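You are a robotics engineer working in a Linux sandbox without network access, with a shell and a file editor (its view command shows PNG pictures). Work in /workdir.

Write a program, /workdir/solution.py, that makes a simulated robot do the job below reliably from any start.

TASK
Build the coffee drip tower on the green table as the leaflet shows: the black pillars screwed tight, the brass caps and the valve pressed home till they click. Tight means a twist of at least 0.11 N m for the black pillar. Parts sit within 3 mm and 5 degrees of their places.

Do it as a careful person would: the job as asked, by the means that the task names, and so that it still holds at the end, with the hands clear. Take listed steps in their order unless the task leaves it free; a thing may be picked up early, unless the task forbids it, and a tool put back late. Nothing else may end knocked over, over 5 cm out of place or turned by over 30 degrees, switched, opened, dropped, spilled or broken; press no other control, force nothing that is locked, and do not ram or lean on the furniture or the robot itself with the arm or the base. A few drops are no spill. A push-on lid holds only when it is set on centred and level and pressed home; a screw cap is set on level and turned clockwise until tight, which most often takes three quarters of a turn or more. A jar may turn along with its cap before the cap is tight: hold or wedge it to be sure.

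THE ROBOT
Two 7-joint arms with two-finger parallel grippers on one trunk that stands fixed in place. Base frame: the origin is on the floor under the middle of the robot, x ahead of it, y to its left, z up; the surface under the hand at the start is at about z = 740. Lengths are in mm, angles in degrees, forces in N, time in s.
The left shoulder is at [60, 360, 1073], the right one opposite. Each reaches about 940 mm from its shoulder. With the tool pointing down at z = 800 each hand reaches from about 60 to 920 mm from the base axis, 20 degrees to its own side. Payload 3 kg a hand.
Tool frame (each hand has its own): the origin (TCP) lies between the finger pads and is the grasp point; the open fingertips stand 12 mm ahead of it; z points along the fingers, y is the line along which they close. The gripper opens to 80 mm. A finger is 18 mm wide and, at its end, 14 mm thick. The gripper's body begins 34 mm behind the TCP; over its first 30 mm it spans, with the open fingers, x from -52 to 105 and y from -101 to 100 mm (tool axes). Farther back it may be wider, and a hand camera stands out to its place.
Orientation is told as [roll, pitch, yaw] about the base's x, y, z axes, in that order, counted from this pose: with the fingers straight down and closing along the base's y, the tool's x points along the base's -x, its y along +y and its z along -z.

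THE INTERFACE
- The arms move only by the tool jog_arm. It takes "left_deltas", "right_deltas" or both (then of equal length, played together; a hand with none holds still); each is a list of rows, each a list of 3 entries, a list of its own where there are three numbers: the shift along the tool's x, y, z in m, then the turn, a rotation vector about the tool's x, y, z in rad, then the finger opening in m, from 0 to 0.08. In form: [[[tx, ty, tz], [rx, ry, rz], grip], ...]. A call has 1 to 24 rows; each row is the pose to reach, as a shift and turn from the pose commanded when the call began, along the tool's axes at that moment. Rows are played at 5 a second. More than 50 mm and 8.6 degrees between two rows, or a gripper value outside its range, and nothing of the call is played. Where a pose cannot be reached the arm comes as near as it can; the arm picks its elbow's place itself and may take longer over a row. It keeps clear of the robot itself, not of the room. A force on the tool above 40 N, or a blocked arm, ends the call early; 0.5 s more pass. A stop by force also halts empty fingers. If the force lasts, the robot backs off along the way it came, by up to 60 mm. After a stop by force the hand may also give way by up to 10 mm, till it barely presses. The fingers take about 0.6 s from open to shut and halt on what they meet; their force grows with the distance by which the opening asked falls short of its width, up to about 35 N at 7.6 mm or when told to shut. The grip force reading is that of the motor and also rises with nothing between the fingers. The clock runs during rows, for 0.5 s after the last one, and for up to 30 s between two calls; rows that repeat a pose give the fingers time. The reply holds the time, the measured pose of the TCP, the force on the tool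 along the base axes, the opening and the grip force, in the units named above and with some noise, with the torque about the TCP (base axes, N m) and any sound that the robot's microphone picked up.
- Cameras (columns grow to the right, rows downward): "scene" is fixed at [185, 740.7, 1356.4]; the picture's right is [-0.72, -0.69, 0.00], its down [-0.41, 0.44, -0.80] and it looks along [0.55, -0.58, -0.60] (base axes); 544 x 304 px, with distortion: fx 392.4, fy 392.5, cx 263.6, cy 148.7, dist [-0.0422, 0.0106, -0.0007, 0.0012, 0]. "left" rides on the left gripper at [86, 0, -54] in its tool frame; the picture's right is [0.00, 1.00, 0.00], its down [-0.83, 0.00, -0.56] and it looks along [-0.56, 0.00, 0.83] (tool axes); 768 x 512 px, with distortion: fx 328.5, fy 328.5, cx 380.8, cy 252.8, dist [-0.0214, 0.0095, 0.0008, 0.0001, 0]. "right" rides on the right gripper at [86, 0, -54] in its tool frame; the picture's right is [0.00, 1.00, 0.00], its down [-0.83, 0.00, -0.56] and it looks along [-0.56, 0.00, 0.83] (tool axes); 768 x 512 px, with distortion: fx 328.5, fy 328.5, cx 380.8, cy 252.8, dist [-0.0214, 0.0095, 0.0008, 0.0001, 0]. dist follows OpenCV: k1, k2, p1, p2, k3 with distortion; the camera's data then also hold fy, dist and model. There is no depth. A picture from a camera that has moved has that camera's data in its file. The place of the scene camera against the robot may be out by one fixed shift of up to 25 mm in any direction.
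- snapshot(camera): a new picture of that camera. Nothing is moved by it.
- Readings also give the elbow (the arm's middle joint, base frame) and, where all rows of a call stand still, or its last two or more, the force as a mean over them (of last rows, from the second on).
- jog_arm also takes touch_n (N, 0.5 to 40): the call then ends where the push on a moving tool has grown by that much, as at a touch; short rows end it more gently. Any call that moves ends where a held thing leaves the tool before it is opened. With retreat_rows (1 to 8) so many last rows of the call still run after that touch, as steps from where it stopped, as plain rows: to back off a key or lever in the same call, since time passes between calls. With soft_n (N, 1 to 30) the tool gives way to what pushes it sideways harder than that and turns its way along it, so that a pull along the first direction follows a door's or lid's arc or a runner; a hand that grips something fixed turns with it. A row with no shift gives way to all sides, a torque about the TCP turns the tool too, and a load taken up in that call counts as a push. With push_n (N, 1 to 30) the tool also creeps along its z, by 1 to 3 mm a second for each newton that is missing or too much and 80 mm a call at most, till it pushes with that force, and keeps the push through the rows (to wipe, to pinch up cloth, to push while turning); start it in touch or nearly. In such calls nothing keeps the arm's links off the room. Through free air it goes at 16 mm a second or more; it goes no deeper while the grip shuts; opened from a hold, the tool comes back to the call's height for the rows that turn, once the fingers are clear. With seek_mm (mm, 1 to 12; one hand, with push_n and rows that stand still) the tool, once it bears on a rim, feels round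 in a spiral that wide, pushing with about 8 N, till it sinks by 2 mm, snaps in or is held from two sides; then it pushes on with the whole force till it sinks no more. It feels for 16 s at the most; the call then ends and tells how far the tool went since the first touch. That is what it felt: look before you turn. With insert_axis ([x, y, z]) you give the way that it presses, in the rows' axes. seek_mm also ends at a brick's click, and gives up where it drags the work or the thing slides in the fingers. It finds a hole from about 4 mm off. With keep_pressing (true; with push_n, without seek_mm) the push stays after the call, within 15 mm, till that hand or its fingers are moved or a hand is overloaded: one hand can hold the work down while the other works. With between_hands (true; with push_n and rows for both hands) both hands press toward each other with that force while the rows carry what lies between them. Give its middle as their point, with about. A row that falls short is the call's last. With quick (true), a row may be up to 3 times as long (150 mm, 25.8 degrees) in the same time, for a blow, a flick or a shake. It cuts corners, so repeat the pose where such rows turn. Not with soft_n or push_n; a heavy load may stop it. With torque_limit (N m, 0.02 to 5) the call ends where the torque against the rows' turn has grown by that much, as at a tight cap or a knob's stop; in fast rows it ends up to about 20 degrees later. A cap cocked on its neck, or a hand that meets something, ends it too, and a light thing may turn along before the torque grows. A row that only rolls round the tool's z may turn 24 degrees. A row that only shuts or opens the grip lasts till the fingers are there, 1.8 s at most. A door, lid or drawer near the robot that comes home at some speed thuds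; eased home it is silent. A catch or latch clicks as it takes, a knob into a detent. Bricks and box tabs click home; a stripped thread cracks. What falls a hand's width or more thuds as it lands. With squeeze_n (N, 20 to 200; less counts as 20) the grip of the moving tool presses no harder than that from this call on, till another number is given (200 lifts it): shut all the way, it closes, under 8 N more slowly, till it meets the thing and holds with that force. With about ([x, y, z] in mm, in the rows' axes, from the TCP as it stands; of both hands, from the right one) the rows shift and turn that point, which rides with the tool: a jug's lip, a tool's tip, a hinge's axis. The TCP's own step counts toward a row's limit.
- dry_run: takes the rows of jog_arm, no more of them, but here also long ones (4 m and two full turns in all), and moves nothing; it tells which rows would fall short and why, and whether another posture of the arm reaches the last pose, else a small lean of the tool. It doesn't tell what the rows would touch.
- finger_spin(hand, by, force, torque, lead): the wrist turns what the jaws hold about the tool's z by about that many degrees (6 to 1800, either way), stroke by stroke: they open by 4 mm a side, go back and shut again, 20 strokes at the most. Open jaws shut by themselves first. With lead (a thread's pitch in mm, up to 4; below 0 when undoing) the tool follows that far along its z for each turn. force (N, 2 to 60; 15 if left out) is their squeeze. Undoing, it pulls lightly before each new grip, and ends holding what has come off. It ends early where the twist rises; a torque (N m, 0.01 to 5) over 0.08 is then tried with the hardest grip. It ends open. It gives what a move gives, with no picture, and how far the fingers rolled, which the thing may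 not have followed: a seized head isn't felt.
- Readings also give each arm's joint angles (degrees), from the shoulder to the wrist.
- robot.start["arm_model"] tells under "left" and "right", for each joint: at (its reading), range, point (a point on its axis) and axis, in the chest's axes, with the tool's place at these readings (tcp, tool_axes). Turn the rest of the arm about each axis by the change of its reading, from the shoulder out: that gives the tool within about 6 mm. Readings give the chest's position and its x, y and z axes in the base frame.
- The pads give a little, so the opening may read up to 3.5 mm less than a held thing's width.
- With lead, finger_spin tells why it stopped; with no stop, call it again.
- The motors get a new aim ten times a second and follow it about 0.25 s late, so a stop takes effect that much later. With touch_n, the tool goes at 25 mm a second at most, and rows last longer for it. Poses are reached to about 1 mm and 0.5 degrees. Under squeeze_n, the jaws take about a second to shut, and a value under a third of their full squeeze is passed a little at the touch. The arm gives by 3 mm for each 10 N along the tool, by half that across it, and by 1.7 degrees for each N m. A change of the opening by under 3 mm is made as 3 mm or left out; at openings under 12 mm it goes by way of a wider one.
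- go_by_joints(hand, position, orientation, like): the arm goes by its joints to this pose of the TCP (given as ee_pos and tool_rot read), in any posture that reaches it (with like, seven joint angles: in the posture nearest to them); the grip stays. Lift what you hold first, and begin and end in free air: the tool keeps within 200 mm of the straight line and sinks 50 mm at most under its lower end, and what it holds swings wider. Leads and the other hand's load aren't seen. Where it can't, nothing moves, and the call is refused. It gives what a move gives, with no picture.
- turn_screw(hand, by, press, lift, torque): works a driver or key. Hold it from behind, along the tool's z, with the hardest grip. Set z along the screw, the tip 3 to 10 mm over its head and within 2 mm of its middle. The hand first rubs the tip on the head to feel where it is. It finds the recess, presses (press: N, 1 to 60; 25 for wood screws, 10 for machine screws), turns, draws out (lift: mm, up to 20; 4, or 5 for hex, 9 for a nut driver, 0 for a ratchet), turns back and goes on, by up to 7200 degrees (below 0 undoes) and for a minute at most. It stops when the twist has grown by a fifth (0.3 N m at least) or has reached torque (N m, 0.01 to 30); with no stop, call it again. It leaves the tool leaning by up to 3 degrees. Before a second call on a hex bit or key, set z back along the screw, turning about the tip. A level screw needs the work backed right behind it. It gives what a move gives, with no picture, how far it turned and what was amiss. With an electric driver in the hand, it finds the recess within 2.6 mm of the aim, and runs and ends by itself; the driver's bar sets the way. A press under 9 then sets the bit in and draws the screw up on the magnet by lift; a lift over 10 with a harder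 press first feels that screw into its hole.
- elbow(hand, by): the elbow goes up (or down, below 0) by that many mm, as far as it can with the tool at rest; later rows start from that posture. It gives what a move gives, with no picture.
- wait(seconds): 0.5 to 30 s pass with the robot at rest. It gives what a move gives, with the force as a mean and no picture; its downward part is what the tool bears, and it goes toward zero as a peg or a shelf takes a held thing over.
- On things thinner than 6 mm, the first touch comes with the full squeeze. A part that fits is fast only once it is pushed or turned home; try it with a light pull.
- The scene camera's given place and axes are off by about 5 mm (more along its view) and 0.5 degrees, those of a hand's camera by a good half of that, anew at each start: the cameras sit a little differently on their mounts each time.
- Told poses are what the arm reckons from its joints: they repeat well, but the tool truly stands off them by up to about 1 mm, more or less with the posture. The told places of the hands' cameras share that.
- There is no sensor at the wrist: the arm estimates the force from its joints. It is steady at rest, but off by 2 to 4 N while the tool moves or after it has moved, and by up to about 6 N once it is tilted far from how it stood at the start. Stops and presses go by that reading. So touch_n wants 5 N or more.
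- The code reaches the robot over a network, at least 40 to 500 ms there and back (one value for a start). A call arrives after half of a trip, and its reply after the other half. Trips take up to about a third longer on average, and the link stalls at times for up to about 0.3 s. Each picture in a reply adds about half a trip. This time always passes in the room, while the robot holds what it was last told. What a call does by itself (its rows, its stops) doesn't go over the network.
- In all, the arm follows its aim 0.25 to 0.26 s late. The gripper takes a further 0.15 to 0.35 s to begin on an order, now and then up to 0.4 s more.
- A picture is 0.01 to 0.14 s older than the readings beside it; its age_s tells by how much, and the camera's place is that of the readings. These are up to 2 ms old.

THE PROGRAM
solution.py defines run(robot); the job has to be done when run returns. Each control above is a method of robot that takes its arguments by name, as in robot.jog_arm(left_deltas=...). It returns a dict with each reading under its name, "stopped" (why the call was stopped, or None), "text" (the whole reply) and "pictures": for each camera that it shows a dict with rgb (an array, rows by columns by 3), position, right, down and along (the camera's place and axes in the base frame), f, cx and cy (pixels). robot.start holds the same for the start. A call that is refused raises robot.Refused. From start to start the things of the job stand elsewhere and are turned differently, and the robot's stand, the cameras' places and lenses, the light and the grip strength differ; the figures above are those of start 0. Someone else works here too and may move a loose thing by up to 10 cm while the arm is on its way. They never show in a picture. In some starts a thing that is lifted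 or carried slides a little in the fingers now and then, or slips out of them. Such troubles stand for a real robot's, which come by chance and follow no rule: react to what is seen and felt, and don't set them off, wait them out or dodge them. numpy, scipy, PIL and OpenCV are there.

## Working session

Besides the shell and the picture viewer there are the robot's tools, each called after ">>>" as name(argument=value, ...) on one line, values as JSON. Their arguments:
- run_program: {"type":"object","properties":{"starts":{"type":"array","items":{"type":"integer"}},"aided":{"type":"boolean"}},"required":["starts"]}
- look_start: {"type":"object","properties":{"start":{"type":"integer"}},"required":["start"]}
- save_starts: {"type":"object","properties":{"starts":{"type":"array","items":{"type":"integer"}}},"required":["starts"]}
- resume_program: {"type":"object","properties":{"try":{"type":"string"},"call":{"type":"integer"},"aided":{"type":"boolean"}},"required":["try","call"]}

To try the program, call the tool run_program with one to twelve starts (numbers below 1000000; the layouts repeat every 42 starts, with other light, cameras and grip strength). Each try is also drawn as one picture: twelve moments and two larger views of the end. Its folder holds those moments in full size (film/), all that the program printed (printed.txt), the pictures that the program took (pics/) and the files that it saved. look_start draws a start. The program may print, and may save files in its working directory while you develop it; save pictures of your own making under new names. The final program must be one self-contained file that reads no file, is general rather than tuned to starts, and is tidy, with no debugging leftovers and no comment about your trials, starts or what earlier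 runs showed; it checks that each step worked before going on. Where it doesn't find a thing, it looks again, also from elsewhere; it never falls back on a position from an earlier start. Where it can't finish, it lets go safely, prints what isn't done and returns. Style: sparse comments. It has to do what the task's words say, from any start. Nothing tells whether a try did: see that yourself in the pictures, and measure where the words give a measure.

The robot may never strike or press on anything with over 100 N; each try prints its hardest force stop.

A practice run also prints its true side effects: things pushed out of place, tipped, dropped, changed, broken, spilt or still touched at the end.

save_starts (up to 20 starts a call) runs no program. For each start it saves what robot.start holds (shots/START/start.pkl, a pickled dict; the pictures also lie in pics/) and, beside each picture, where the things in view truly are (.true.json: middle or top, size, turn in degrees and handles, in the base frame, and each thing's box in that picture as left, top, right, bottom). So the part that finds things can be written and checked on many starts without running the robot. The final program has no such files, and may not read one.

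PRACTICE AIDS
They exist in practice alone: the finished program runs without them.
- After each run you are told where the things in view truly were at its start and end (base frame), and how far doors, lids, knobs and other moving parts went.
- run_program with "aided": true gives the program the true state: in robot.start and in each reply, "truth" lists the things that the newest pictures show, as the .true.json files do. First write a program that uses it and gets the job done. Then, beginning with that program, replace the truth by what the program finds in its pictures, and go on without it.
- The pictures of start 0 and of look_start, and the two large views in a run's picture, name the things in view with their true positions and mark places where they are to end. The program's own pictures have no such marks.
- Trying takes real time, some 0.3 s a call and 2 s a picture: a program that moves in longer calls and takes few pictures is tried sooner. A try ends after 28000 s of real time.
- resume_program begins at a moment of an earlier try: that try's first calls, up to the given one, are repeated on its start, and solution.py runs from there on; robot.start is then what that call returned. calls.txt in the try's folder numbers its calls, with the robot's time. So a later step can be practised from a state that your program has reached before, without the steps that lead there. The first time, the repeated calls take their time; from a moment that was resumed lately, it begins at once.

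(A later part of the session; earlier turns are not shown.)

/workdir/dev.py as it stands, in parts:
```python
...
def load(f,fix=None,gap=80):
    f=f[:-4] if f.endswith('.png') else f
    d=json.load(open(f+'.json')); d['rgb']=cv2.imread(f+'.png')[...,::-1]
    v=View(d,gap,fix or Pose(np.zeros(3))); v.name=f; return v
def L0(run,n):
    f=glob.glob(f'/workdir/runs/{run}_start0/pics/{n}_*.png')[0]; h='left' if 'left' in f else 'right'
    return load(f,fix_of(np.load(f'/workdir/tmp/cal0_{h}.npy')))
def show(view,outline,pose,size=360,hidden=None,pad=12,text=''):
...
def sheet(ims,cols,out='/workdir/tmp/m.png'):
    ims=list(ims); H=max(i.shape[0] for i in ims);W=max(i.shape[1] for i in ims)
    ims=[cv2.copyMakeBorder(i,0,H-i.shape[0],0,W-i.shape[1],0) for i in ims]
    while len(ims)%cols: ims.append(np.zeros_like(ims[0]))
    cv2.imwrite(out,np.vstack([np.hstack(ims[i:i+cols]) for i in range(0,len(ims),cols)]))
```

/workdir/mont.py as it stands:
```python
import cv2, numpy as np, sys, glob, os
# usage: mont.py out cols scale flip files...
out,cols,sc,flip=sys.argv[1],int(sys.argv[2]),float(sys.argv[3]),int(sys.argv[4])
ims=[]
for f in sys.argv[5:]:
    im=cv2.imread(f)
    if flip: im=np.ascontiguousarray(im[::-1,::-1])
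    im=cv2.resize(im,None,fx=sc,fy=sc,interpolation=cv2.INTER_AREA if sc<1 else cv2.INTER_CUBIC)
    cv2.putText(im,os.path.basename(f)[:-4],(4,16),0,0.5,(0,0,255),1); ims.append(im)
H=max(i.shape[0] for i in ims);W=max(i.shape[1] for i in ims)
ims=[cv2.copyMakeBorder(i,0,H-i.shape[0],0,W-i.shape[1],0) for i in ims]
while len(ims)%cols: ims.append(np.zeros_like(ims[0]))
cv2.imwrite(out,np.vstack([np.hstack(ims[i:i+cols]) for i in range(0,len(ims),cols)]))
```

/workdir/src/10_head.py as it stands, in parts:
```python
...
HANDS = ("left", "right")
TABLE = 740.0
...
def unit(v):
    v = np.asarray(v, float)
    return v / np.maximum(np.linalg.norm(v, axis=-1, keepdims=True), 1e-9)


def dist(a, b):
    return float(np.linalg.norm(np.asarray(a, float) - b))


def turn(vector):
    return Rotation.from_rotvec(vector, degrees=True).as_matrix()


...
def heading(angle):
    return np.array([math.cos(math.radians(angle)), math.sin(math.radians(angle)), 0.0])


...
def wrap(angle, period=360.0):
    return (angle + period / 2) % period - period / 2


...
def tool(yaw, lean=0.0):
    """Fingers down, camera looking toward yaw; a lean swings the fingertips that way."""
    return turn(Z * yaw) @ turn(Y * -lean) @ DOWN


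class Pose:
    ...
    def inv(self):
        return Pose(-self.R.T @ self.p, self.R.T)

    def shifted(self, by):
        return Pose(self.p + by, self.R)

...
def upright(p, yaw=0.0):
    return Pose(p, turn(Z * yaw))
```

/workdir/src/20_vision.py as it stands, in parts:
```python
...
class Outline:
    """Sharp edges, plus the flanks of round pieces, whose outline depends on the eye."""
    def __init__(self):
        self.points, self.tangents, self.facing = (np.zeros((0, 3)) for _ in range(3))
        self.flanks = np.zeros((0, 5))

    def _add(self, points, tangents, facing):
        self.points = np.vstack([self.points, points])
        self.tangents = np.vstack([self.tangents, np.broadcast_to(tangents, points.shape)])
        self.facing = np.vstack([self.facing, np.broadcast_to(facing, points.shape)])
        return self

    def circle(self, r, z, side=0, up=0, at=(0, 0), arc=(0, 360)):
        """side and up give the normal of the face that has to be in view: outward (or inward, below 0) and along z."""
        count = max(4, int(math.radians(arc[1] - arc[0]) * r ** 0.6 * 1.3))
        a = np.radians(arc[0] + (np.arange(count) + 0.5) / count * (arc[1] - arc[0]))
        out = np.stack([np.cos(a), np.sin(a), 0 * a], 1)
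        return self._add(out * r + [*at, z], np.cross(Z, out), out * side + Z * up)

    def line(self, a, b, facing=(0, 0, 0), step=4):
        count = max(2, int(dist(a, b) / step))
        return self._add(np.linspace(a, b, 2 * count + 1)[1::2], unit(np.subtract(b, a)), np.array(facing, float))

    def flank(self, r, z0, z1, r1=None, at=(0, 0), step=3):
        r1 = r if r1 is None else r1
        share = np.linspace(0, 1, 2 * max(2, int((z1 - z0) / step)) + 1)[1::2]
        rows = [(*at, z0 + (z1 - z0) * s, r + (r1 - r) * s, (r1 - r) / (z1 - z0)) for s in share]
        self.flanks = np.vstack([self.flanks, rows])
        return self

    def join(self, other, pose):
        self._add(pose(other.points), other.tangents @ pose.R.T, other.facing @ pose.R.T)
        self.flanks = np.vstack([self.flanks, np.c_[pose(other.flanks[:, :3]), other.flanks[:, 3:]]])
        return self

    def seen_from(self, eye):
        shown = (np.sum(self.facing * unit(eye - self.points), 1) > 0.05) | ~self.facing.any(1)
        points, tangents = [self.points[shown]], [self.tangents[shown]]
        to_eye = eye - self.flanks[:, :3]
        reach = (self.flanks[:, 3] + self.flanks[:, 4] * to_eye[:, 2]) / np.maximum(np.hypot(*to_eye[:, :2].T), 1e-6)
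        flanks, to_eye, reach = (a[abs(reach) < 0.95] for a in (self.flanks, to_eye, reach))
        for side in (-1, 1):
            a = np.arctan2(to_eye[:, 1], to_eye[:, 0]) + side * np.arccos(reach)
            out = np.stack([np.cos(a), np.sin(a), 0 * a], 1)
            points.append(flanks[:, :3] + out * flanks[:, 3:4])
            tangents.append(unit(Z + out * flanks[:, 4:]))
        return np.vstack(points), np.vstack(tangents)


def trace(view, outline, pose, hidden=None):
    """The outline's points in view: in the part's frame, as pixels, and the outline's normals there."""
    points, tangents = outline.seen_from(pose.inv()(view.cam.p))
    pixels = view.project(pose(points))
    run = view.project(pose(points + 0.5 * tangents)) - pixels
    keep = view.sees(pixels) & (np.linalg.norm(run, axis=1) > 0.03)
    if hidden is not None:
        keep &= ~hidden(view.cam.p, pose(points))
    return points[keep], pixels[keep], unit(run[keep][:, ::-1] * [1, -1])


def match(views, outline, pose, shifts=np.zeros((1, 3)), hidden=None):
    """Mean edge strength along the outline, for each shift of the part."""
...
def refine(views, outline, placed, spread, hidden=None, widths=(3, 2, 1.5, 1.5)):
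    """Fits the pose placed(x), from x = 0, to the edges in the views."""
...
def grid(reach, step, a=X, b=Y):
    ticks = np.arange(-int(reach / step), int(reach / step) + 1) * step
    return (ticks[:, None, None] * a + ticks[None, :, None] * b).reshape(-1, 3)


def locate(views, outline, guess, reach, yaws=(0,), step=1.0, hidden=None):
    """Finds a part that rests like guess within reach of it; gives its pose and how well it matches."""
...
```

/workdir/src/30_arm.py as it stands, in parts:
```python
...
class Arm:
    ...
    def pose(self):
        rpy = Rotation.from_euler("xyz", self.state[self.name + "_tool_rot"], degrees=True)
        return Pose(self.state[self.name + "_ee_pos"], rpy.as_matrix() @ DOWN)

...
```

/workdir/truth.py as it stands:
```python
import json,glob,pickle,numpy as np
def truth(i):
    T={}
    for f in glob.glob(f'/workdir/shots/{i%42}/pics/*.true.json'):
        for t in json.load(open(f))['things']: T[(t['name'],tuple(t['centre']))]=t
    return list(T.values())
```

```bash
cd /workdir; head -14 runs/009_start0/printed.txt | cut -c1-330; F=($(ls runs/009_start0/pics/*.png | tail -n +4)); python3 mont.py tmp/m.png 4 0.55 1 ${F[@]:0:8}
```

```text
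grip clock: 6.6 | ee_pos: [624.9, -13.8, 848.7] | tool_rot: [-0.2, -0.2, -4.1] | mean force: [1.53, 0.68, 0.47] | ft_torque: [-0.06, 0.19, 0.03] | finger_gap: 18.7 | gripper_force: 35.0 F [1.6, 0.9, 0.4]
touch clock: 12.6 | ee_pos: [650.2, 160.4, 863.9] | tool_rot: [-0.2, -0.2, -3.5] | ft_torque: [-0.22, 0.18, -0.06] | finger_gap: 18.7 | gripper_force: 34.8 | stopped in row 1 (right hand): the force on the tool changed by as much as was asked; the commanded pose now lies on the row's line, as far along as the tool got F [2.6, 2.
   truth [651.0, 160.0, 829.0] -93.0 0 [767.0, 891.0]
spin clock: 62.3 | ee_pos: [649.7, 160.4, 861.8] | tool_rot: [-0.5, 0.2, -4.4] | mean force: [1.54, 2.12, 2.22] | ft_torque: [-0.3, 0.18, -0.1] | finger_gap: 29.8 | gripper_force: 0.1 | fingers rolled: 720.0 | strokes: 5 F [1.5, 2.1, 2.2]
   truth [650.0, 160.0, 827.0] -95.0 0 [765.0, 889.0]
spin clock: 120.7 | ee_pos: [649.4, 161.4, 859.7] | tool_rot: [0.0, 1.0, 62.4] | mean force: [1.68, 1.03, 0.04] | ft_torque: [-0.22, 0.17, -0.06] | finger_gap: 29.8 | gripper_force: 0.1 | fingers rolled: 676.0 | strokes: 6 | stopped: the twist at the wrist rose to the torque asked for F [1.7, 1.0, 0.0]
   truth [650.0, 162.0, 825.0] -88.0 0 [763.0, 887.0]
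grip clock: 130.1 | ee_pos: [621.7, -68.8, 848.9] | tool_rot: [0.0, 0.0, -4.1] | mean force: [0.01, 1.93, 1.88] | ft_torque: [-0.38, 0.03, 0.0] | finger_gap: 18.7 | gripper_force: 34.6 F [0.0, 1.9, 1.9]
seek clock: 146.9 | ee_pos: [722.4, 83.9, 909.2] | tool_rot: [0.0, 0.0, -4.1] | mean force: [1.0, 1.53, -0.67] | ft_torque: [-0.2, 0.09, 0.0] | finger_gap: 18.7 | gripper_force: 35.3 F [0.7, 1.4, -0.9]
   truth [722.0, 84.0, 874.0] -94.0 0 [812.0, 936.0]
spin clock: 165.7 | ee_pos: [722.0, 84.3, 906.0] | tool_rot: [-0.3, 0.2, 116.0] | mean force: [0.54, 1.49, 0.1] | ft_torque: [-0.17, 0.13, -0.01] | finger_gap: 0.0 | gripper_force: 23.3 | fingers rolled: 60.0 | strokes: 1 | stopped: the grip shut on nothing F [0.5, 1.5, 0.1]
   truth [722.0, 84.0, 825.0] -154.0 0 [763.0, 887.0]
spin clock: 168.1 | ee_pos: [722.0, 84.3, 906.0] | tool_rot: [-0.3, 0.2, 116.0] | mean force: [0.53, 1.46, 0.1] | ft_torque: [-0.18, 0.14, -0.02] | finger_gap: 0.0 | gripper_force: 22.9 | fingers rolled: 0.0 | strokes: 0 | stopped: the jaws are shut, and hold nothing F [0.6, 1.5, 0.1]
   truth [722.0, 84.0, 825.0] -154.0 0 [763.0, 887.0]
```

View /workdir/tmp/m.png

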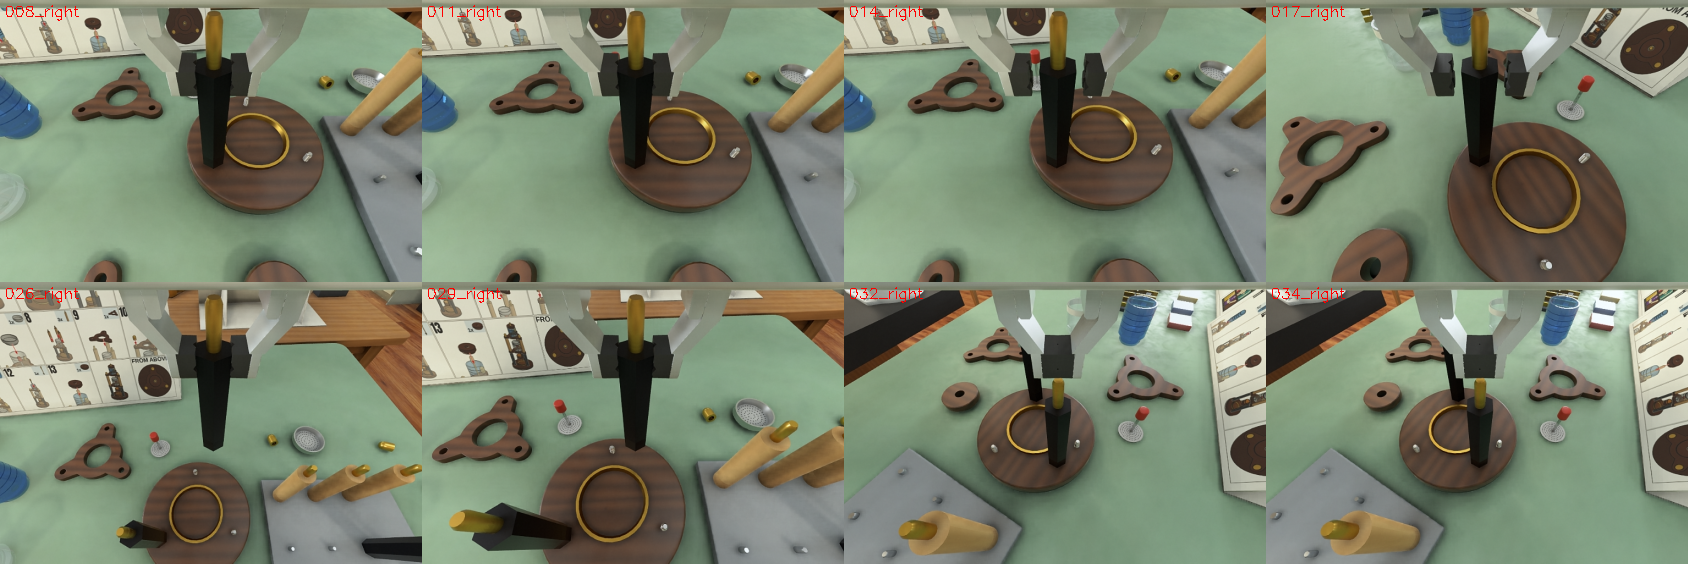

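```bash
cd /workdir
cat > src/25_parts.py <<'E'
def ring_outline():
    lobe = Outline().circle(4.6, 10, at=(58, 0)).circle(13.2, 10, at=(58, 0), arc=(-80, 80)).circle(40.8, 10, arc=(26, 94))
    for side in (-1, 1):
        lobe.line([39, side * 16.2, 10], [58, side * 13.4, 10])
    ring = Outline().circle(23.5, 10)
    for k in range(3):
        ring.join(lobe, upright([0, 0, 0], 120 * k))
    return ring


def base_outline():
    base = Outline().circle(77.5, 21.4, side=-1).circle(34.6, 28.2).circle(38.1, 28.2)
    for k in range(3):
        at = heading(120 * k)[:2] * 58
        base.flank(3, 24, 33, at=at).circle(3, 34, side=-1, at=at)
    return base


E
cat > tmp/bases.py <<'E'
exec(open('/workdir/dev.py').read())
from truth import truth
out=[];o=base_outline()
for i in range(42):
    vs=[load(f'shots/{i}/pics/000_{h}') for h in HANDS]
    T=truth(i); bl=np.array([t['centre'] for t in T if t['name']=='black pillar']); be=np.array([t['centre'] for t in T if t['name']=='beech pillar'])
    best=None
    for v in vs:
        g=upright([bl[:,0].mean()+30,bl[:,1].mean()+190,740]); sh=grid(120,2); s=match([v],o,g,sh)
        p,sc=locate([v],o,g.shifted(sh[s.argmax()]),3,yaws=np.arange(-60,60,2))
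        if best is None or sc>best[1]: best=(p,sc)
    p,sc=best; out.append([*p.p[:2],p.yaw])
    st=np.array([p(heading(120*k)*58)[:2] for k in range(3)])
    S={'L':np.array([60,360]),'R':np.array([60,-360])}
    f=lambda P:' '.join(h+str(np.linalg.norm(P[:,:2]-s,axis=1).round().astype(int)) for h,s in S.items())
    print(i,p.p[:2].round(),round(p.yaw),round(sc,1),'stud',f(st),'black',f(bl),'beech',f(be))
np.save('tmp/bases.npy',out)
E
python3 tmp/bases.py | awk 'NR<=42' | cut -c1-170
```

```text
0 [677. 108.] 0 0.9 stud L[721 622 661] R[822 784 722] black L[678 707 739] R[663 633 606] beech L[740 766 795] R[721 693 669]
1 [681.  58.] 0 0.9 stud L[742 643 689] R[797 754 697] black L[776 808 841] R[703 682 663] beech L[836 865 896] R[767 748 731]
2 [627. 106.] 0 0.9 stud L[674 575 618] R[779 746 680] black L[726 765 806] R[663 648 636] beech L[779 815 853] R[731 716 705]
3 [584. -39.] -1 0.8 stud L[706 606 668] R[664 619 564] black L[792 831 872] R[569 555 546] beech L[844 881 919] R[636 624 616]
4 [628.   9.] 0 0.8 stud L[718 617 672] R[727 682 626] black L[691 727 767] R[544 518 498] beech L[746 779 816] R[606 583 565]
5 [680. 111.] 0 0.9 stud L[722 624 662] R[826 789 726] black L[736 777 818] R[656 642 632] beech L[787 825 865] R[723 710 702]
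6 [581. 159.] 0 0.8 stud L[613 515 553] R[778 752 680] black L[614 644 677] R[645 612 582] beech L[675 703 732] R[701 670 642]
7 [581.   8.] 0 0.9 stud L[677 577 635] R[686 646 585] black L[733 775 819] R[598 586 578] beech L[781 821 863] R[665 655 648]
8 [632. 113.] 0 0.9 stud L[677 578 619] R[787 754 688] black L[693 725 761] R[673 648 627] beech L[751 781 815] R[735 712 693]
9 [579.  12.] 0 0.9 stud L[674 573 632] R[686 646 586] black L[687 741 796] R[465 475 491] beech L[701 754 808] R[534 543 557]
10 [679.  60.] 0 0.9 stud L[741 641 686] R[796 754 696] black L[828 858 891] R[701 681 665] beech L[888 916 946] R[766 747 732]
11 [628.  63.] 0 0.8 stud L[693 593 642] R[756 717 656] black L[730 761 794] R[653 627 604] beech L[791 818 849] R[714 690 670]
12 [580. 109.] 0 0.9 stud L[630 530 576] R[744 714 645] black L[656 691 728] R[611 584 561] beech L[713 745 780] R[671 647 626]
13 [579.  14.] 0 0.9 stud L[673 572 630] R[688 648 587] black L[721 761 802] R[565 546 532] beech L[773 810 849] R[630 613 600]
14 [729. 106.] 0 0.8 stud L[771 672 709] R[864 823 763] black L[780 810 842] R[742 721 702] beech L[841 869 899] R[806 786 769]
15 [581. 210.] 0 0.9 stud L[598 502 531] R[813 792 716] black L[577 602 630] R[637 596 559] beech L[642 664 690] R[684 648 613]
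16 [582. 161.] 0 0.9 stud L[613 515 553] R[780 754 682] black L[557 594 634] R[598 567 539] beech L[612 646 682] R[656 626 601]
17 [751. -34.] 16 0.8 stud L[836 739 813] R[821 745 729] black L[820 860 902] R[593 583 578] beech L[871 909 948] R[661 652 648]
18 [633. 113.] 0 0.9 stud L[678 579 620] R[789 755 689] black L[721 753 787] R[649 625 604] beech L[779 809 842] R[712 689 671]
19 [629. 165.] 0 0.9 stud L[656 559 592] R[817 789 719] black L[688 728 769] R[686 670 658] beech L[741 777 816] R[752 738 727]
20 [630. 158.] 0 0.8 stud L[660 562 597] R[814 785 715] black L[669 699 732] R[680 651 626] beech L[729 757 788] R[739 713 691]
21 [580. 107.] 1 0.9 stud L[631 531 578] R[744 712 644] black L[652 691 732] R[592 568 550] beech L[704 741 778] R[655 634 616]
22 [583.  11.] 0 0.9 stud L[677 577 635] R[690 649 589] black L[712 755 798] R[574 559 550] beech L[760 799 841] R[641 627 619]
23 [577. 157.] 0 0.9 stud L[610 511 550] R[773 748 675] black L[624 662 702] R[585 558 536] beech L[678 712 750] R[646 622 602]
24 [677.  61.] 0 0.9 stud L[738 638 684] R[795 753 695] black L[779 811 846] R[681 660 643] beech L[838 868 901] R[745 726 710]
25 [581. -40.] 0 0.9 stud L[704 604 667] R[662 616 561] black L[709 762 815] R[438 442 453] beech L[731 783 835] R[508 511 521]
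26 [632. 163.] 0 0.9 stud L[660 563 596] R[819 790 720] black L[676 708 741] R[694 668 645] beech L[736 765 796] R[756 731 710]
27 [679.  60.] 0 0.9 stud L[741 641 686] R[797 755 696] black L[787 825 864] R[648 634 624] beech L[840 876 913] R[716 703 694]
28 [582. -40.] 0 0.9 stud L[704 604 668] R[662 616 561] black L[738 780 824] R[543 528 520] beech L[786 826 867] R[610 597 589]
29 [581. 109.] 0 0.9 stud L[631 532 577] R[745 716 646] black L[663 693 726] R[636 605 578] beech L[724 751 782] R[694 666 641]
30 [677.  57.] 0 0.9 stud L[740 641 686] R[794 752 693] black L[766 800 835] R[676 656 640] beech L[824 855 889] R[741 723 708]
31 [629. -35.] 0 0.9 stud L[740 640 700] R[706 657 606] black L[822 865 909] R[589 584 583] beech L[869 910 951] R[658 654 654]
32 [582. 157.] 0 0.9 stud L[615 516 554] R[777 752 679] black L[643 681 720] R[650 628 609] beech L[697 732 769] R[713 693 676]
33 [576.  11.] 0 0.9 stud L[672 571 629] R[683 644 583] black L[715 755 797] R[552 534 521] beech L[765 803 842] R[618 602 590]
34 [577.  14.] 0 0.9 stud L[671 571 629] R[686 646 586] black L[813 843 875] R[626 603 584] beech L[875 902 932] R[690 668 651]
35 [628.   9.] 0 0.9 stud L[718 618 672] R[727 683 626] black L[738 777 818] R[604 586 575] beech L[790 826 865] R[670 654 644]
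36 [581.  14.] 0 0.9 stud L[674 574 632] R[689 649 589] black L[717 754 794] R[563 542 526] beech L[770 806 843] R[627 608 593]
37 [583.  10.] 0 0.9 stud L[678 578 636] R[689 648 588] black L[721 758 797] R[586 565 548] beech L[775 810 846] R[651 632 616]
38 [680.  12.] 0 0.9 stud L[762 662 713] R[774 726 673] black L[755 801 847] R[610 605 605] beech L[797 840 885] R[679 675 675]
39 [579. -40.] 0 0.9 stud L[702 602 665] R[660 614 559] black L[736 774 814] R[538 518 503] beech L[789 825 863] R[602 584 571]
40 [580.  11.] 0 0.9 stud L[675 575 633] R[687 647 587] black L[730 756 784] R[552 517 486] beech L[795 818 843] R[606 575 547]
41 [575.   7.] 0 0.9 stud L[673 573 631] R[681 641 580] black L[721 763 806] R[557 541 530] beech L[770 809 850] R[623 609 600]
```

```bash
cd /workdir
cat > src/25_parts.py <<'E'
def ring_outline():
    lobe = Outline().circle(4.6, 10, at=(58, 0)).circle(13.2, 10, at=(58, 0), arc=(-80, 80)).circle(40.8, 10, arc=(26, 94))
    for side in (-1, 1):
        lobe.line([39, side * 16.2, 10], [58, side * 13.4, 10])
    ring = Outline().circle(23.5, 10)
    for k in range(3):
        ring.join(lobe, upright([0, 0, 0], 120 * k))
    return ring


def base_outline():
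    base = Outline().circle(77.5, 21.4, side=-1).circle(34.6, 28.2).circle(38.1, 28.2)
    for x, y in POSTS:
        base.flank(3, 24, 33, at=(x, y)).circle(3, 34, side=-1, at=(x, y))
    return base


def pin_outline(top):
    return Outline().flank(3.8, 101, top - 3, step=1.5).circle(3.2, top - 0.8, side=-1).circle(3.8, 100, side=1)


def black_outline():
    pillar = pin_outline(124)
    for k in range(6):
        a, b, face = heading(60 * k - 30) * 10.9, heading(60 * k + 30) * 10.9, heading(60 * k)
        pillar.line(a + Z * 100, b + Z * 100, -face, 2).line(a, b, face, 2)
        pillar.crease(a, a + Z * 100, heading(60 * k - 60), face)
    return pillar


def cap_outline():
    cap = Outline().flank(8, 0.5, 12.5, step=1).circle(8, 0).circle(4.2, 0, up=-1)
    return cap.dome(8, 12)


class Kind:
    """solids are (x, y, radius, from z, to z); the fingers close on width with their tips at height tip."""

    def __init__(self, name, outline, solids, width=0, tip=0, period=0):
        self.name, self.outline, self.width, self.tip, self.period = name, outline, width, tip, period
        self.solids = np.array([s if len(s) == 5 else (0, 0, *s) for s in solids], float)
        self.radius = float((np.hypot(*self.solids[:, :2].T) + self.solids[:, 2]).max())
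        self.height = float(self.solids[:, 4].max())
        self.skin = np.vstack([cylinder_skin(*s) for s in self.solids])


def cylinder_skin(x, y, r, z0, z1):
    levels = [(r, z) for z in np.linspace(z0, z1, 2 + int((z1 - z0) / 14))] + [(s, z1) for s in np.arange(r - 12, 0, -12)]
    return np.array([heading(a) * s + [x, y, z] for s, z in levels for a in np.linspace(0, 360, 6 + int(s * 0.6), endpoint=False)])


POSTS = np.array([heading(120 * k)[:2] * 58 for k in range(3)])
BASE = Kind("base", base_outline(), [(78, 0, 21.4), (38, 21, 23)] + [(x, y, 3, 23, 34) for x, y in POSTS], period=120)
BLACK = Kind("black pillar", black_outline(), [(10.2, 0, 100), (3.8, 100, 124)], 19, 85, 60)
BEECH = Kind("beech pillar", pin_outline(119).flank(10.4, 1, 99).circle(10.4, 100).circle(10.4, 0, side=1),
             [(10.4, 0, 100), (3.8, 100, 119)], 21, 84)
RING = Kind("walnut ring", ring_outline(),
            [(40.8, 0, 10)] + [(x * s, y * s, r, 0, 10) for x, y in POSTS for s, r in ((1, 13.2), (0.75, 15))], 17.3, 1.5, 120)
CARAFE = Kind("carafe", Outline().circle(23.8, 68.2).circle(21, 68.2).circle(24, 48.2, side=1).circle(24, 61.8, side=1)
              .flank(32.3, 3, 13).flank(32.3, 16, 44, 25).circle(31.7, 3, side=1).flank(24, 49, 66),
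              [(32, 0, 16), (28, 16, 32), (24, 32, 68)], 48, 53)
GLASS = Kind("grounds glass", Outline().circle(27.9, 68.2).circle(24.9, 68.2).circle(27.9, 56, side=1).circle(27.9, 66, side=1)
             .circle(27.9, 56, side=-1).flank(27.9, 14, 66), [(22, 0, 12), (28, 12, 68)], 56, 52)
TANK = Kind("drip tank", Outline().circle(27.9, 78.1).circle(25, 78.1).flank(27.9, 14, 76).circle(27.9, 34, side=1)
            .circle(27.9, 64, side=1), [(22, 0, 12), (28, 12, 78)], 56, 62)
FILTER = Kind("stem filter", Outline().circle(17.6, 3.2, side=-1).circle(17.6, 0, side=1).flank(6.2, 40, 51, step=1.5)
              .circle(6.1, 52, side=-1).circle(6.2, 39, side=1).flank(1.9, 12, 36), [(18, 0, 3), (2, 3, 39), (6.2, 39, 53)], 12.4, 45)
SPREADER = Kind("drip spreader", Outline().circle(28, 16.5).circle(25.7, 16.5).flank(28, 7, 15).circle(28, 6.9, side=1),
                [(23, 0, 7), (28, 7, 16.5)], 56, 8.5)
COVER = Kind("tank cover", Outline().circle(27.7, 16.7, side=-1).circle(7.2, 17.2).flank(27.9, 8, 15).circle(27.8, 7.2, side=1),
             [(23, 0, 7), (28, 7, 17)], 56, 8.5)
VALVE = Kind("drip valve", Outline().flank(5.8, 93, 111, step=1.5).circle(5.8, 92, side=1).circle(4.3, 114.4, side=-1)
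             .flank(2.1, 20, 90).circle(9, 14), [(7, 0, 10), (9, 10, 14), (2.1, 14, 92), (5.8, 92, 115)], 11.6, 96)
CAP = Kind("brass cap", cap_outline(), [(8, 0, 15), (5.5, 15, 19)], 16)


E
python3 - <<'E'
import re
p='/workdir/src/20_vision.py'; s=open(p).read()
s=s.replace('''        self.points, self.tangents, self.facing = (np.zeros((0, 3)) for _ in range(3))
        self.flanks = np.zeros((0, 5))

    def _add(self, points, tangents, facing):
        self.points = np.vstack([self.points, points])
        self.tangents = np.vstack([self.tangents, np.broadcast_to(tangents, points.shape)])
        self.facing = np.vstack([self.facing, np.broadcast_to(facing, points.shape)])
        return self
''','''        self.points, self.tangents, self.facing, self.averted = (np.zeros((0, 3)) for _ in range(4))
        self.flanks = np.zeros((0, 5))
        self.domes = []

    def _add(self, points, tangents, facing, averted=0.0):
        """The points show where the face with normal facing is in view and the one with normal averted is not."""
        self.points = np.vstack([self.points, points])
        self.tangents = np.vstack([self.tangents, np.broadcast_to(tangents, points.shape)])
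        self.facing = np.vstack([self.facing, np.broadcast_to(facing, points.shape)])
        self.averted = np.vstack([self.averted, np.broadcast_to(averted, points.shape)])
        return self
''')
s=s.replace('''    def line(self, a, b, facing=(0, 0, 0), step=4):
        count = max(2, int(dist(a, b) / step))
        return self._add(np.linspace(a, b, 2 * count + 1)[1::2], unit(np.subtract(b, a)), np.array(facing, float))
''','''    def line(self, a, b, facing=0.0, step=4, averted=0.0):
        count = max(2, int(dist(a, b) / step))
        return self._add(np.linspace(a, b, 2 * count + 1)[1::2], unit(np.subtract(b, a)), facing, averted)

    def crease(self, a, b, face, other):
        """An edge between two faces that counts only as a part of the silhouette."""
        return self.line(a, b, face, averted=other).line(a, b, other, averted=face)

    def dome(self, r, z):
        self.domes.append((r, Z * z))
        return self
''')
s=s.replace('''other.tangents @ pose.R.T, other.facing @ pose.R.T)
''','''*(v @ pose.R.T for v in (other.tangents, other.facing, other.averted)))
        self.domes += [(r, pose(centre)) for r, centre in other.domes]
''')
s=s.replace('''        shown = (np.sum(self.facing * unit(eye - self.points), 1) > 0.05) | ~self.facing.any(1)
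        points, tangents = [self.points[shown]], [self.tangents[shown]]
''','''        sight = unit(eye - self.points)
        shown = ((np.sum(self.facing * sight, 1) > 0.02) | ~self.facing.any(1)) & (np.sum(self.averted * sight, 1) <= 0.02)
        points, tangents = [self.points[shown]], [self.tangents[shown]]
        for r, centre in self.domes:
            to_eye = unit(eye - centre)
            across = unit(np.cross(to_eye, Z + 1e-6 * X))
            a = np.linspace(0, 2 * math.pi, 36, endpoint=False)[:, None]
            out = np.cos(a) * across + np.sin(a) * np.cross(to_eye, across)
            out = out[out[:, 2] > 0]
            points.append(centre + r * out)
            tangents.append(np.cross(to_eye, out))
''')
s=s.replace('''def trace(view''','''class Screen:
    """Tells which points lie behind solid pieces, given as pairs of a kind and its pose."""

    def __init__(self, things):
        self.things = [(kind.solids, pose.inv()) for kind, pose in things]

    def __call__(self, eye, points):
        hidden = np.zeros(len(points), bool)
        for solids, back in self.things:
            start = back(points)[:, None]
            run = back(eye) - start
            flat = start[..., :2] - solids[:, :2]
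            a, b = (run[..., :2] ** 2).sum(-1) + 1e-9, (flat * run[..., :2]).sum(-1)
            root = np.sqrt(np.maximum(b * b - a * ((flat ** 2).sum(-1) - (solids[:, 2] - 0.9) ** 2), 0))
            rise = np.where(abs(run[..., 2]) < 1e-6, 1e-6, run[..., 2])
            low, high = (solids[:, 3] + 0.5 - start[..., 2]) / rise, (solids[:, 4] - 0.7 - start[..., 2]) / rise
            enter = np.maximum(np.maximum((-b - root) / a, np.minimum(low, high)), 0)
            leave = np.minimum(np.minimum((-b + root) / a, np.maximum(low, high)), 1)
            hidden |= (leave > enter).any(1)
        return hidden


def trace(view''')
open(p,'w').write(s)
E
cat > src/28_reach.py <<'E'
# ---------------------------------------------------------------- reach and clearance

SHOULDER = {"left": np.array([60.0, 360.0, 1073.0]), "right": np.array([60.0, -360.0, 1073.0])}
UPPER_ARM, FOREARM, WRIST_OFFSET, HAND_LENGTH = 326.6, 392.8, 88.0, 207.0
FOREARM_KINK = math.atan2(82.5, 384)


def cross(a, b):
    return np.array([a[1] * b[2] - a[2] * b[1], a[2] * b[0] - a[0] * b[2], a[0] * b[1] - a[1] * b[0]])


def direction(v):
    return v / max(math.sqrt(v @ v), 1e-9)


class Posture:
    """The arm with its elbow up and its tool at pose."""

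    def __init__(self, hand, pose):
        shoulder, z = SHOULDER[hand], pose.axis
        self.knuckle = pose.p - HAND_LENGTH * z
        forearm = direction((self.knuckle - shoulder) * [1, 1, 0]) + 0.2 * Z
        for _ in range(5):
            out = direction(forearm - (forearm @ z) * z)
            self.wrist = self.knuckle - WRIST_OFFSET * out
            self.span = math.sqrt((self.wrist - shoulder) @ (self.wrist - shoulder))
            along = (self.wrist - shoulder) / self.span
            up = direction(Z - along[2] * along)
            foot = min((UPPER_ARM ** 2 - FOREARM ** 2 + self.span ** 2) / (2 * self.span), UPPER_ARM)
            self.elbow = shoulder + foot * along + math.sqrt(max(UPPER_ARM ** 2 - foot ** 2, 0)) * up
            bone, side = direction(self.wrist - self.elbow), cross(up, along)
            forearm = bone * math.cos(FOREARM_KINK) + cross(side, bone) * math.sin(FOREARM_KINK)
        self.forearm, self.hinge = forearm, direction(cross(forearm, z))
        self.bend = math.degrees(math.acos(max(-1, min(1, forearm @ z))))
        self.roll = math.degrees(math.acos(max(-1, min(1, self.hinge @ side))))
        spin = math.degrees(math.atan2(pose.R[:, 1] @ -out, pose.R[:, 0] @ -out))
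        self.spin = wrap(spin * (1 if hand == "right" else -1) - 45) + 45

    @property
    def feasible(self):
        return 250 < self.span < 716 and 14 < self.bend < 160 and self.roll < 115 and -108 < self.spin < 197

    @property
    def strain(self):
        return (max(self.span - 670, 0) / 25) ** 2 + (max(30 - self.bend, 0) / 12) ** 2 + (self.roll / 70) ** 2 \
            + (self.spin / 110) ** 2 + (max(330 - self.span, 0) / 50) ** 2

    def links(self, pose):
        """Capsules round the wrist and forearm: two ends and a radius."""
        return ((pose.p - 145 * pose.axis, self.knuckle - 10 * pose.axis, 50), (self.knuckle, self.wrist, 50),
                (self.wrist - 70 * self.hinge, self.wrist + 70 * self.hinge, 54),
                (self.wrist, self.wrist - 250 * self.forearm, 62), (self.wrist - 250 * self.forearm, self.elbow, 75))


def hand_boxes(gap):
    """The hand in its tool frame: lower and upper corners. The first four are the fingers."""
    h = gap / 2
    boxes = [((-9, h, -5), (9, h + 15, 12)), ((-9, -h - 15, -5), (9, -h, 12)),
             ((-10.5, h + 5, -34), (10.5, h + 26, -5)), ((-10.5, -h - 26, -34), (10.5, -h - 5, -5)),
             ((-19, -102, -100), (19, 102, -34)), ((-32, -50, -105), (32, 50, -75)), ((-52, -21, -82), (-28, 21, -41)),
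             ((73, -16, -84), (109, 16, -45)), ((19, -6, -95), (73, 6, -66)), ((-80, -80, -160), (80, 80, -104))]
    return np.array(boxes, float)


CORNERS = np.array(list(itertools.product((0, 1), repeat=3)))


class Room:
    """Everything to keep clear of, as points, above the table."""

    def __init__(self, points):
        self.points = points

    def gaps(self, pose, boxes):
        """The distance of each box from the nearest obstacle or the table."""
        corners = boxes[:, CORNERS, np.arange(3)]
        gaps = (corners @ pose.R[2]).min(1) + pose.p[2] - TABLE
        near = self.points - pose.p
        near = near[np.einsum("ij,ij->i", near, near) < 215 ** 2] @ pose.R
        if len(near):
            outside = np.maximum(np.maximum(boxes[:, None, 0] - near, near - boxes[:, None, 1]), 0)
            gaps = np.minimum(gaps, np.sqrt(np.einsum("ijk,ijk->ij", outside, outside).min(1)))
        return gaps

    def arm_gap(self, pose, posture):
        links = posture.links(pose)
        high = self.points[self.points[:, 2] > min(min(a[2], b[2]) - r for a, b, r in links) - 40]
        gap = 40.0
        for a, b, r in links if len(high) else ():
            share = np.clip((high - a) @ (b - a) / ((b - a) @ (b - a)), 0, 1)
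            off = high - a - share[:, None] * (b - a)
            gap = min(gap, math.sqrt(np.einsum("ij,ij->i", off, off).min()) - r)
        return gap


E
cat > tmp/c.py <<'E'
exec(open('/workdir/dev.py').read())
for i in (0,3,17):
    s=pickle.load(open(f'shots/{i}/start.pkl','rb'))
    for h in HANDS:
        a=Arm(None,h,s); p=Posture(h,a.pose); print(a.joints,s[h+'_elbow'],p.elbow,round(p.bend),round(p.roll),round(p.spin))
for h in HANDS: print(Posture(h,Pose([600,0,900],tool(40))).spin)
t=time.time()
for i in range(1000): Posture('left',a.pose)
print(time.time()-t)
ims=[]
for ns,K,p,yaws in (('131 145 141',BLACK,[621.5,-69,752],np.arange(-30,30,3)),('131 145',BEECH,[688,-128,752],(0,)),('131 145',VALVE,[579,-172,755],(0,))):
    vs=[L0('006',n) for n in ns.split()]
    ps,sc=locate(vs,K.outline,upright(p),4,yaws); print(ps.p,ps.yaw,sc); ims+=[show(v,K.outline,ps,400) for v in vs[:2]]
vs=[L0('006',n) for n in ('160','163','167')]+[L0('007','061')]
ps,sc=locate(vs[:3],CAP.outline,Pose(np.array([683,-278,748])-heading(47)*10,turn(Z*47)@turn(Y*90)),4,np.arange(-20,20,4)); print(ps.p,ps.axis,sc); 
ps=refine(vs,CAP.outline,lambda x:Pose(ps.p+x[:3],turn(x[3:])@ps.R),(3,3,3,10,10,10)); print(ps.p,ps.axis,ps([0,0,10]))
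ims+=[show(v,CAP.outline,ps,400) for v in vs]
sheet(ims,5)
E
python3 tmp/c.py
```

```text
[  3.3 -16.5   5.7 137.9   1.9  58.6   7.8] [49.0, 353.2, 1399.1] [  50.07  361.63 1399.44] 59 0 -9
[ 13.9   4.4   5.  122.2  -0.5  53.4  19.2] [161.0, -327.0, 1381.9] [ 160.83 -325.6  1381.73] 53 0 -19
[ 35.3 -12.9   6.9 132.2   1.7  60.7  41.2] [61.8, 346.9, 1399.0] [  67.77  352.87 1399.43] 61 0 -43
[ -2.8 -24.4   0.2 146.7   0.2  57.8  -2.7] [3.9, -356.9, 1395.0] [   4.39 -357.45 1394.82] 58 0 3
[ 20.6  -6.1   4.8 125.8   0.6  60.3  25.2] [103.1, 336.1, 1396.0] [ 103.92  338.97 1395.95] 60 0 -26
[-55.7 -15.3   1.2 148.7   0.4  46.6 -54.9] [59.0, -356.0, 1400.0] [  57.82 -356.93 1399.58] 47 0 55
-73.69006752597979
6.309932474020229
0.16011404991149902
[621.24 -69.63 752.  ] 28.305045976232925 0.8516522919159921
[ 687.18 -129.49  752.  ] 3.366432145549279e-10 0.797543655458479
[ 579.09 -172.26  755.  ] 1.3264476139735184e-10 0.8438267370510305
[ 676.76 -286.91  748.  ] [0.63 0.77 0.  ] 0.7328671995951842
[ 676.45 -286.68  749.23] [ 0.66  0.73 -0.16] [ 683.04 -279.34  747.63]
```

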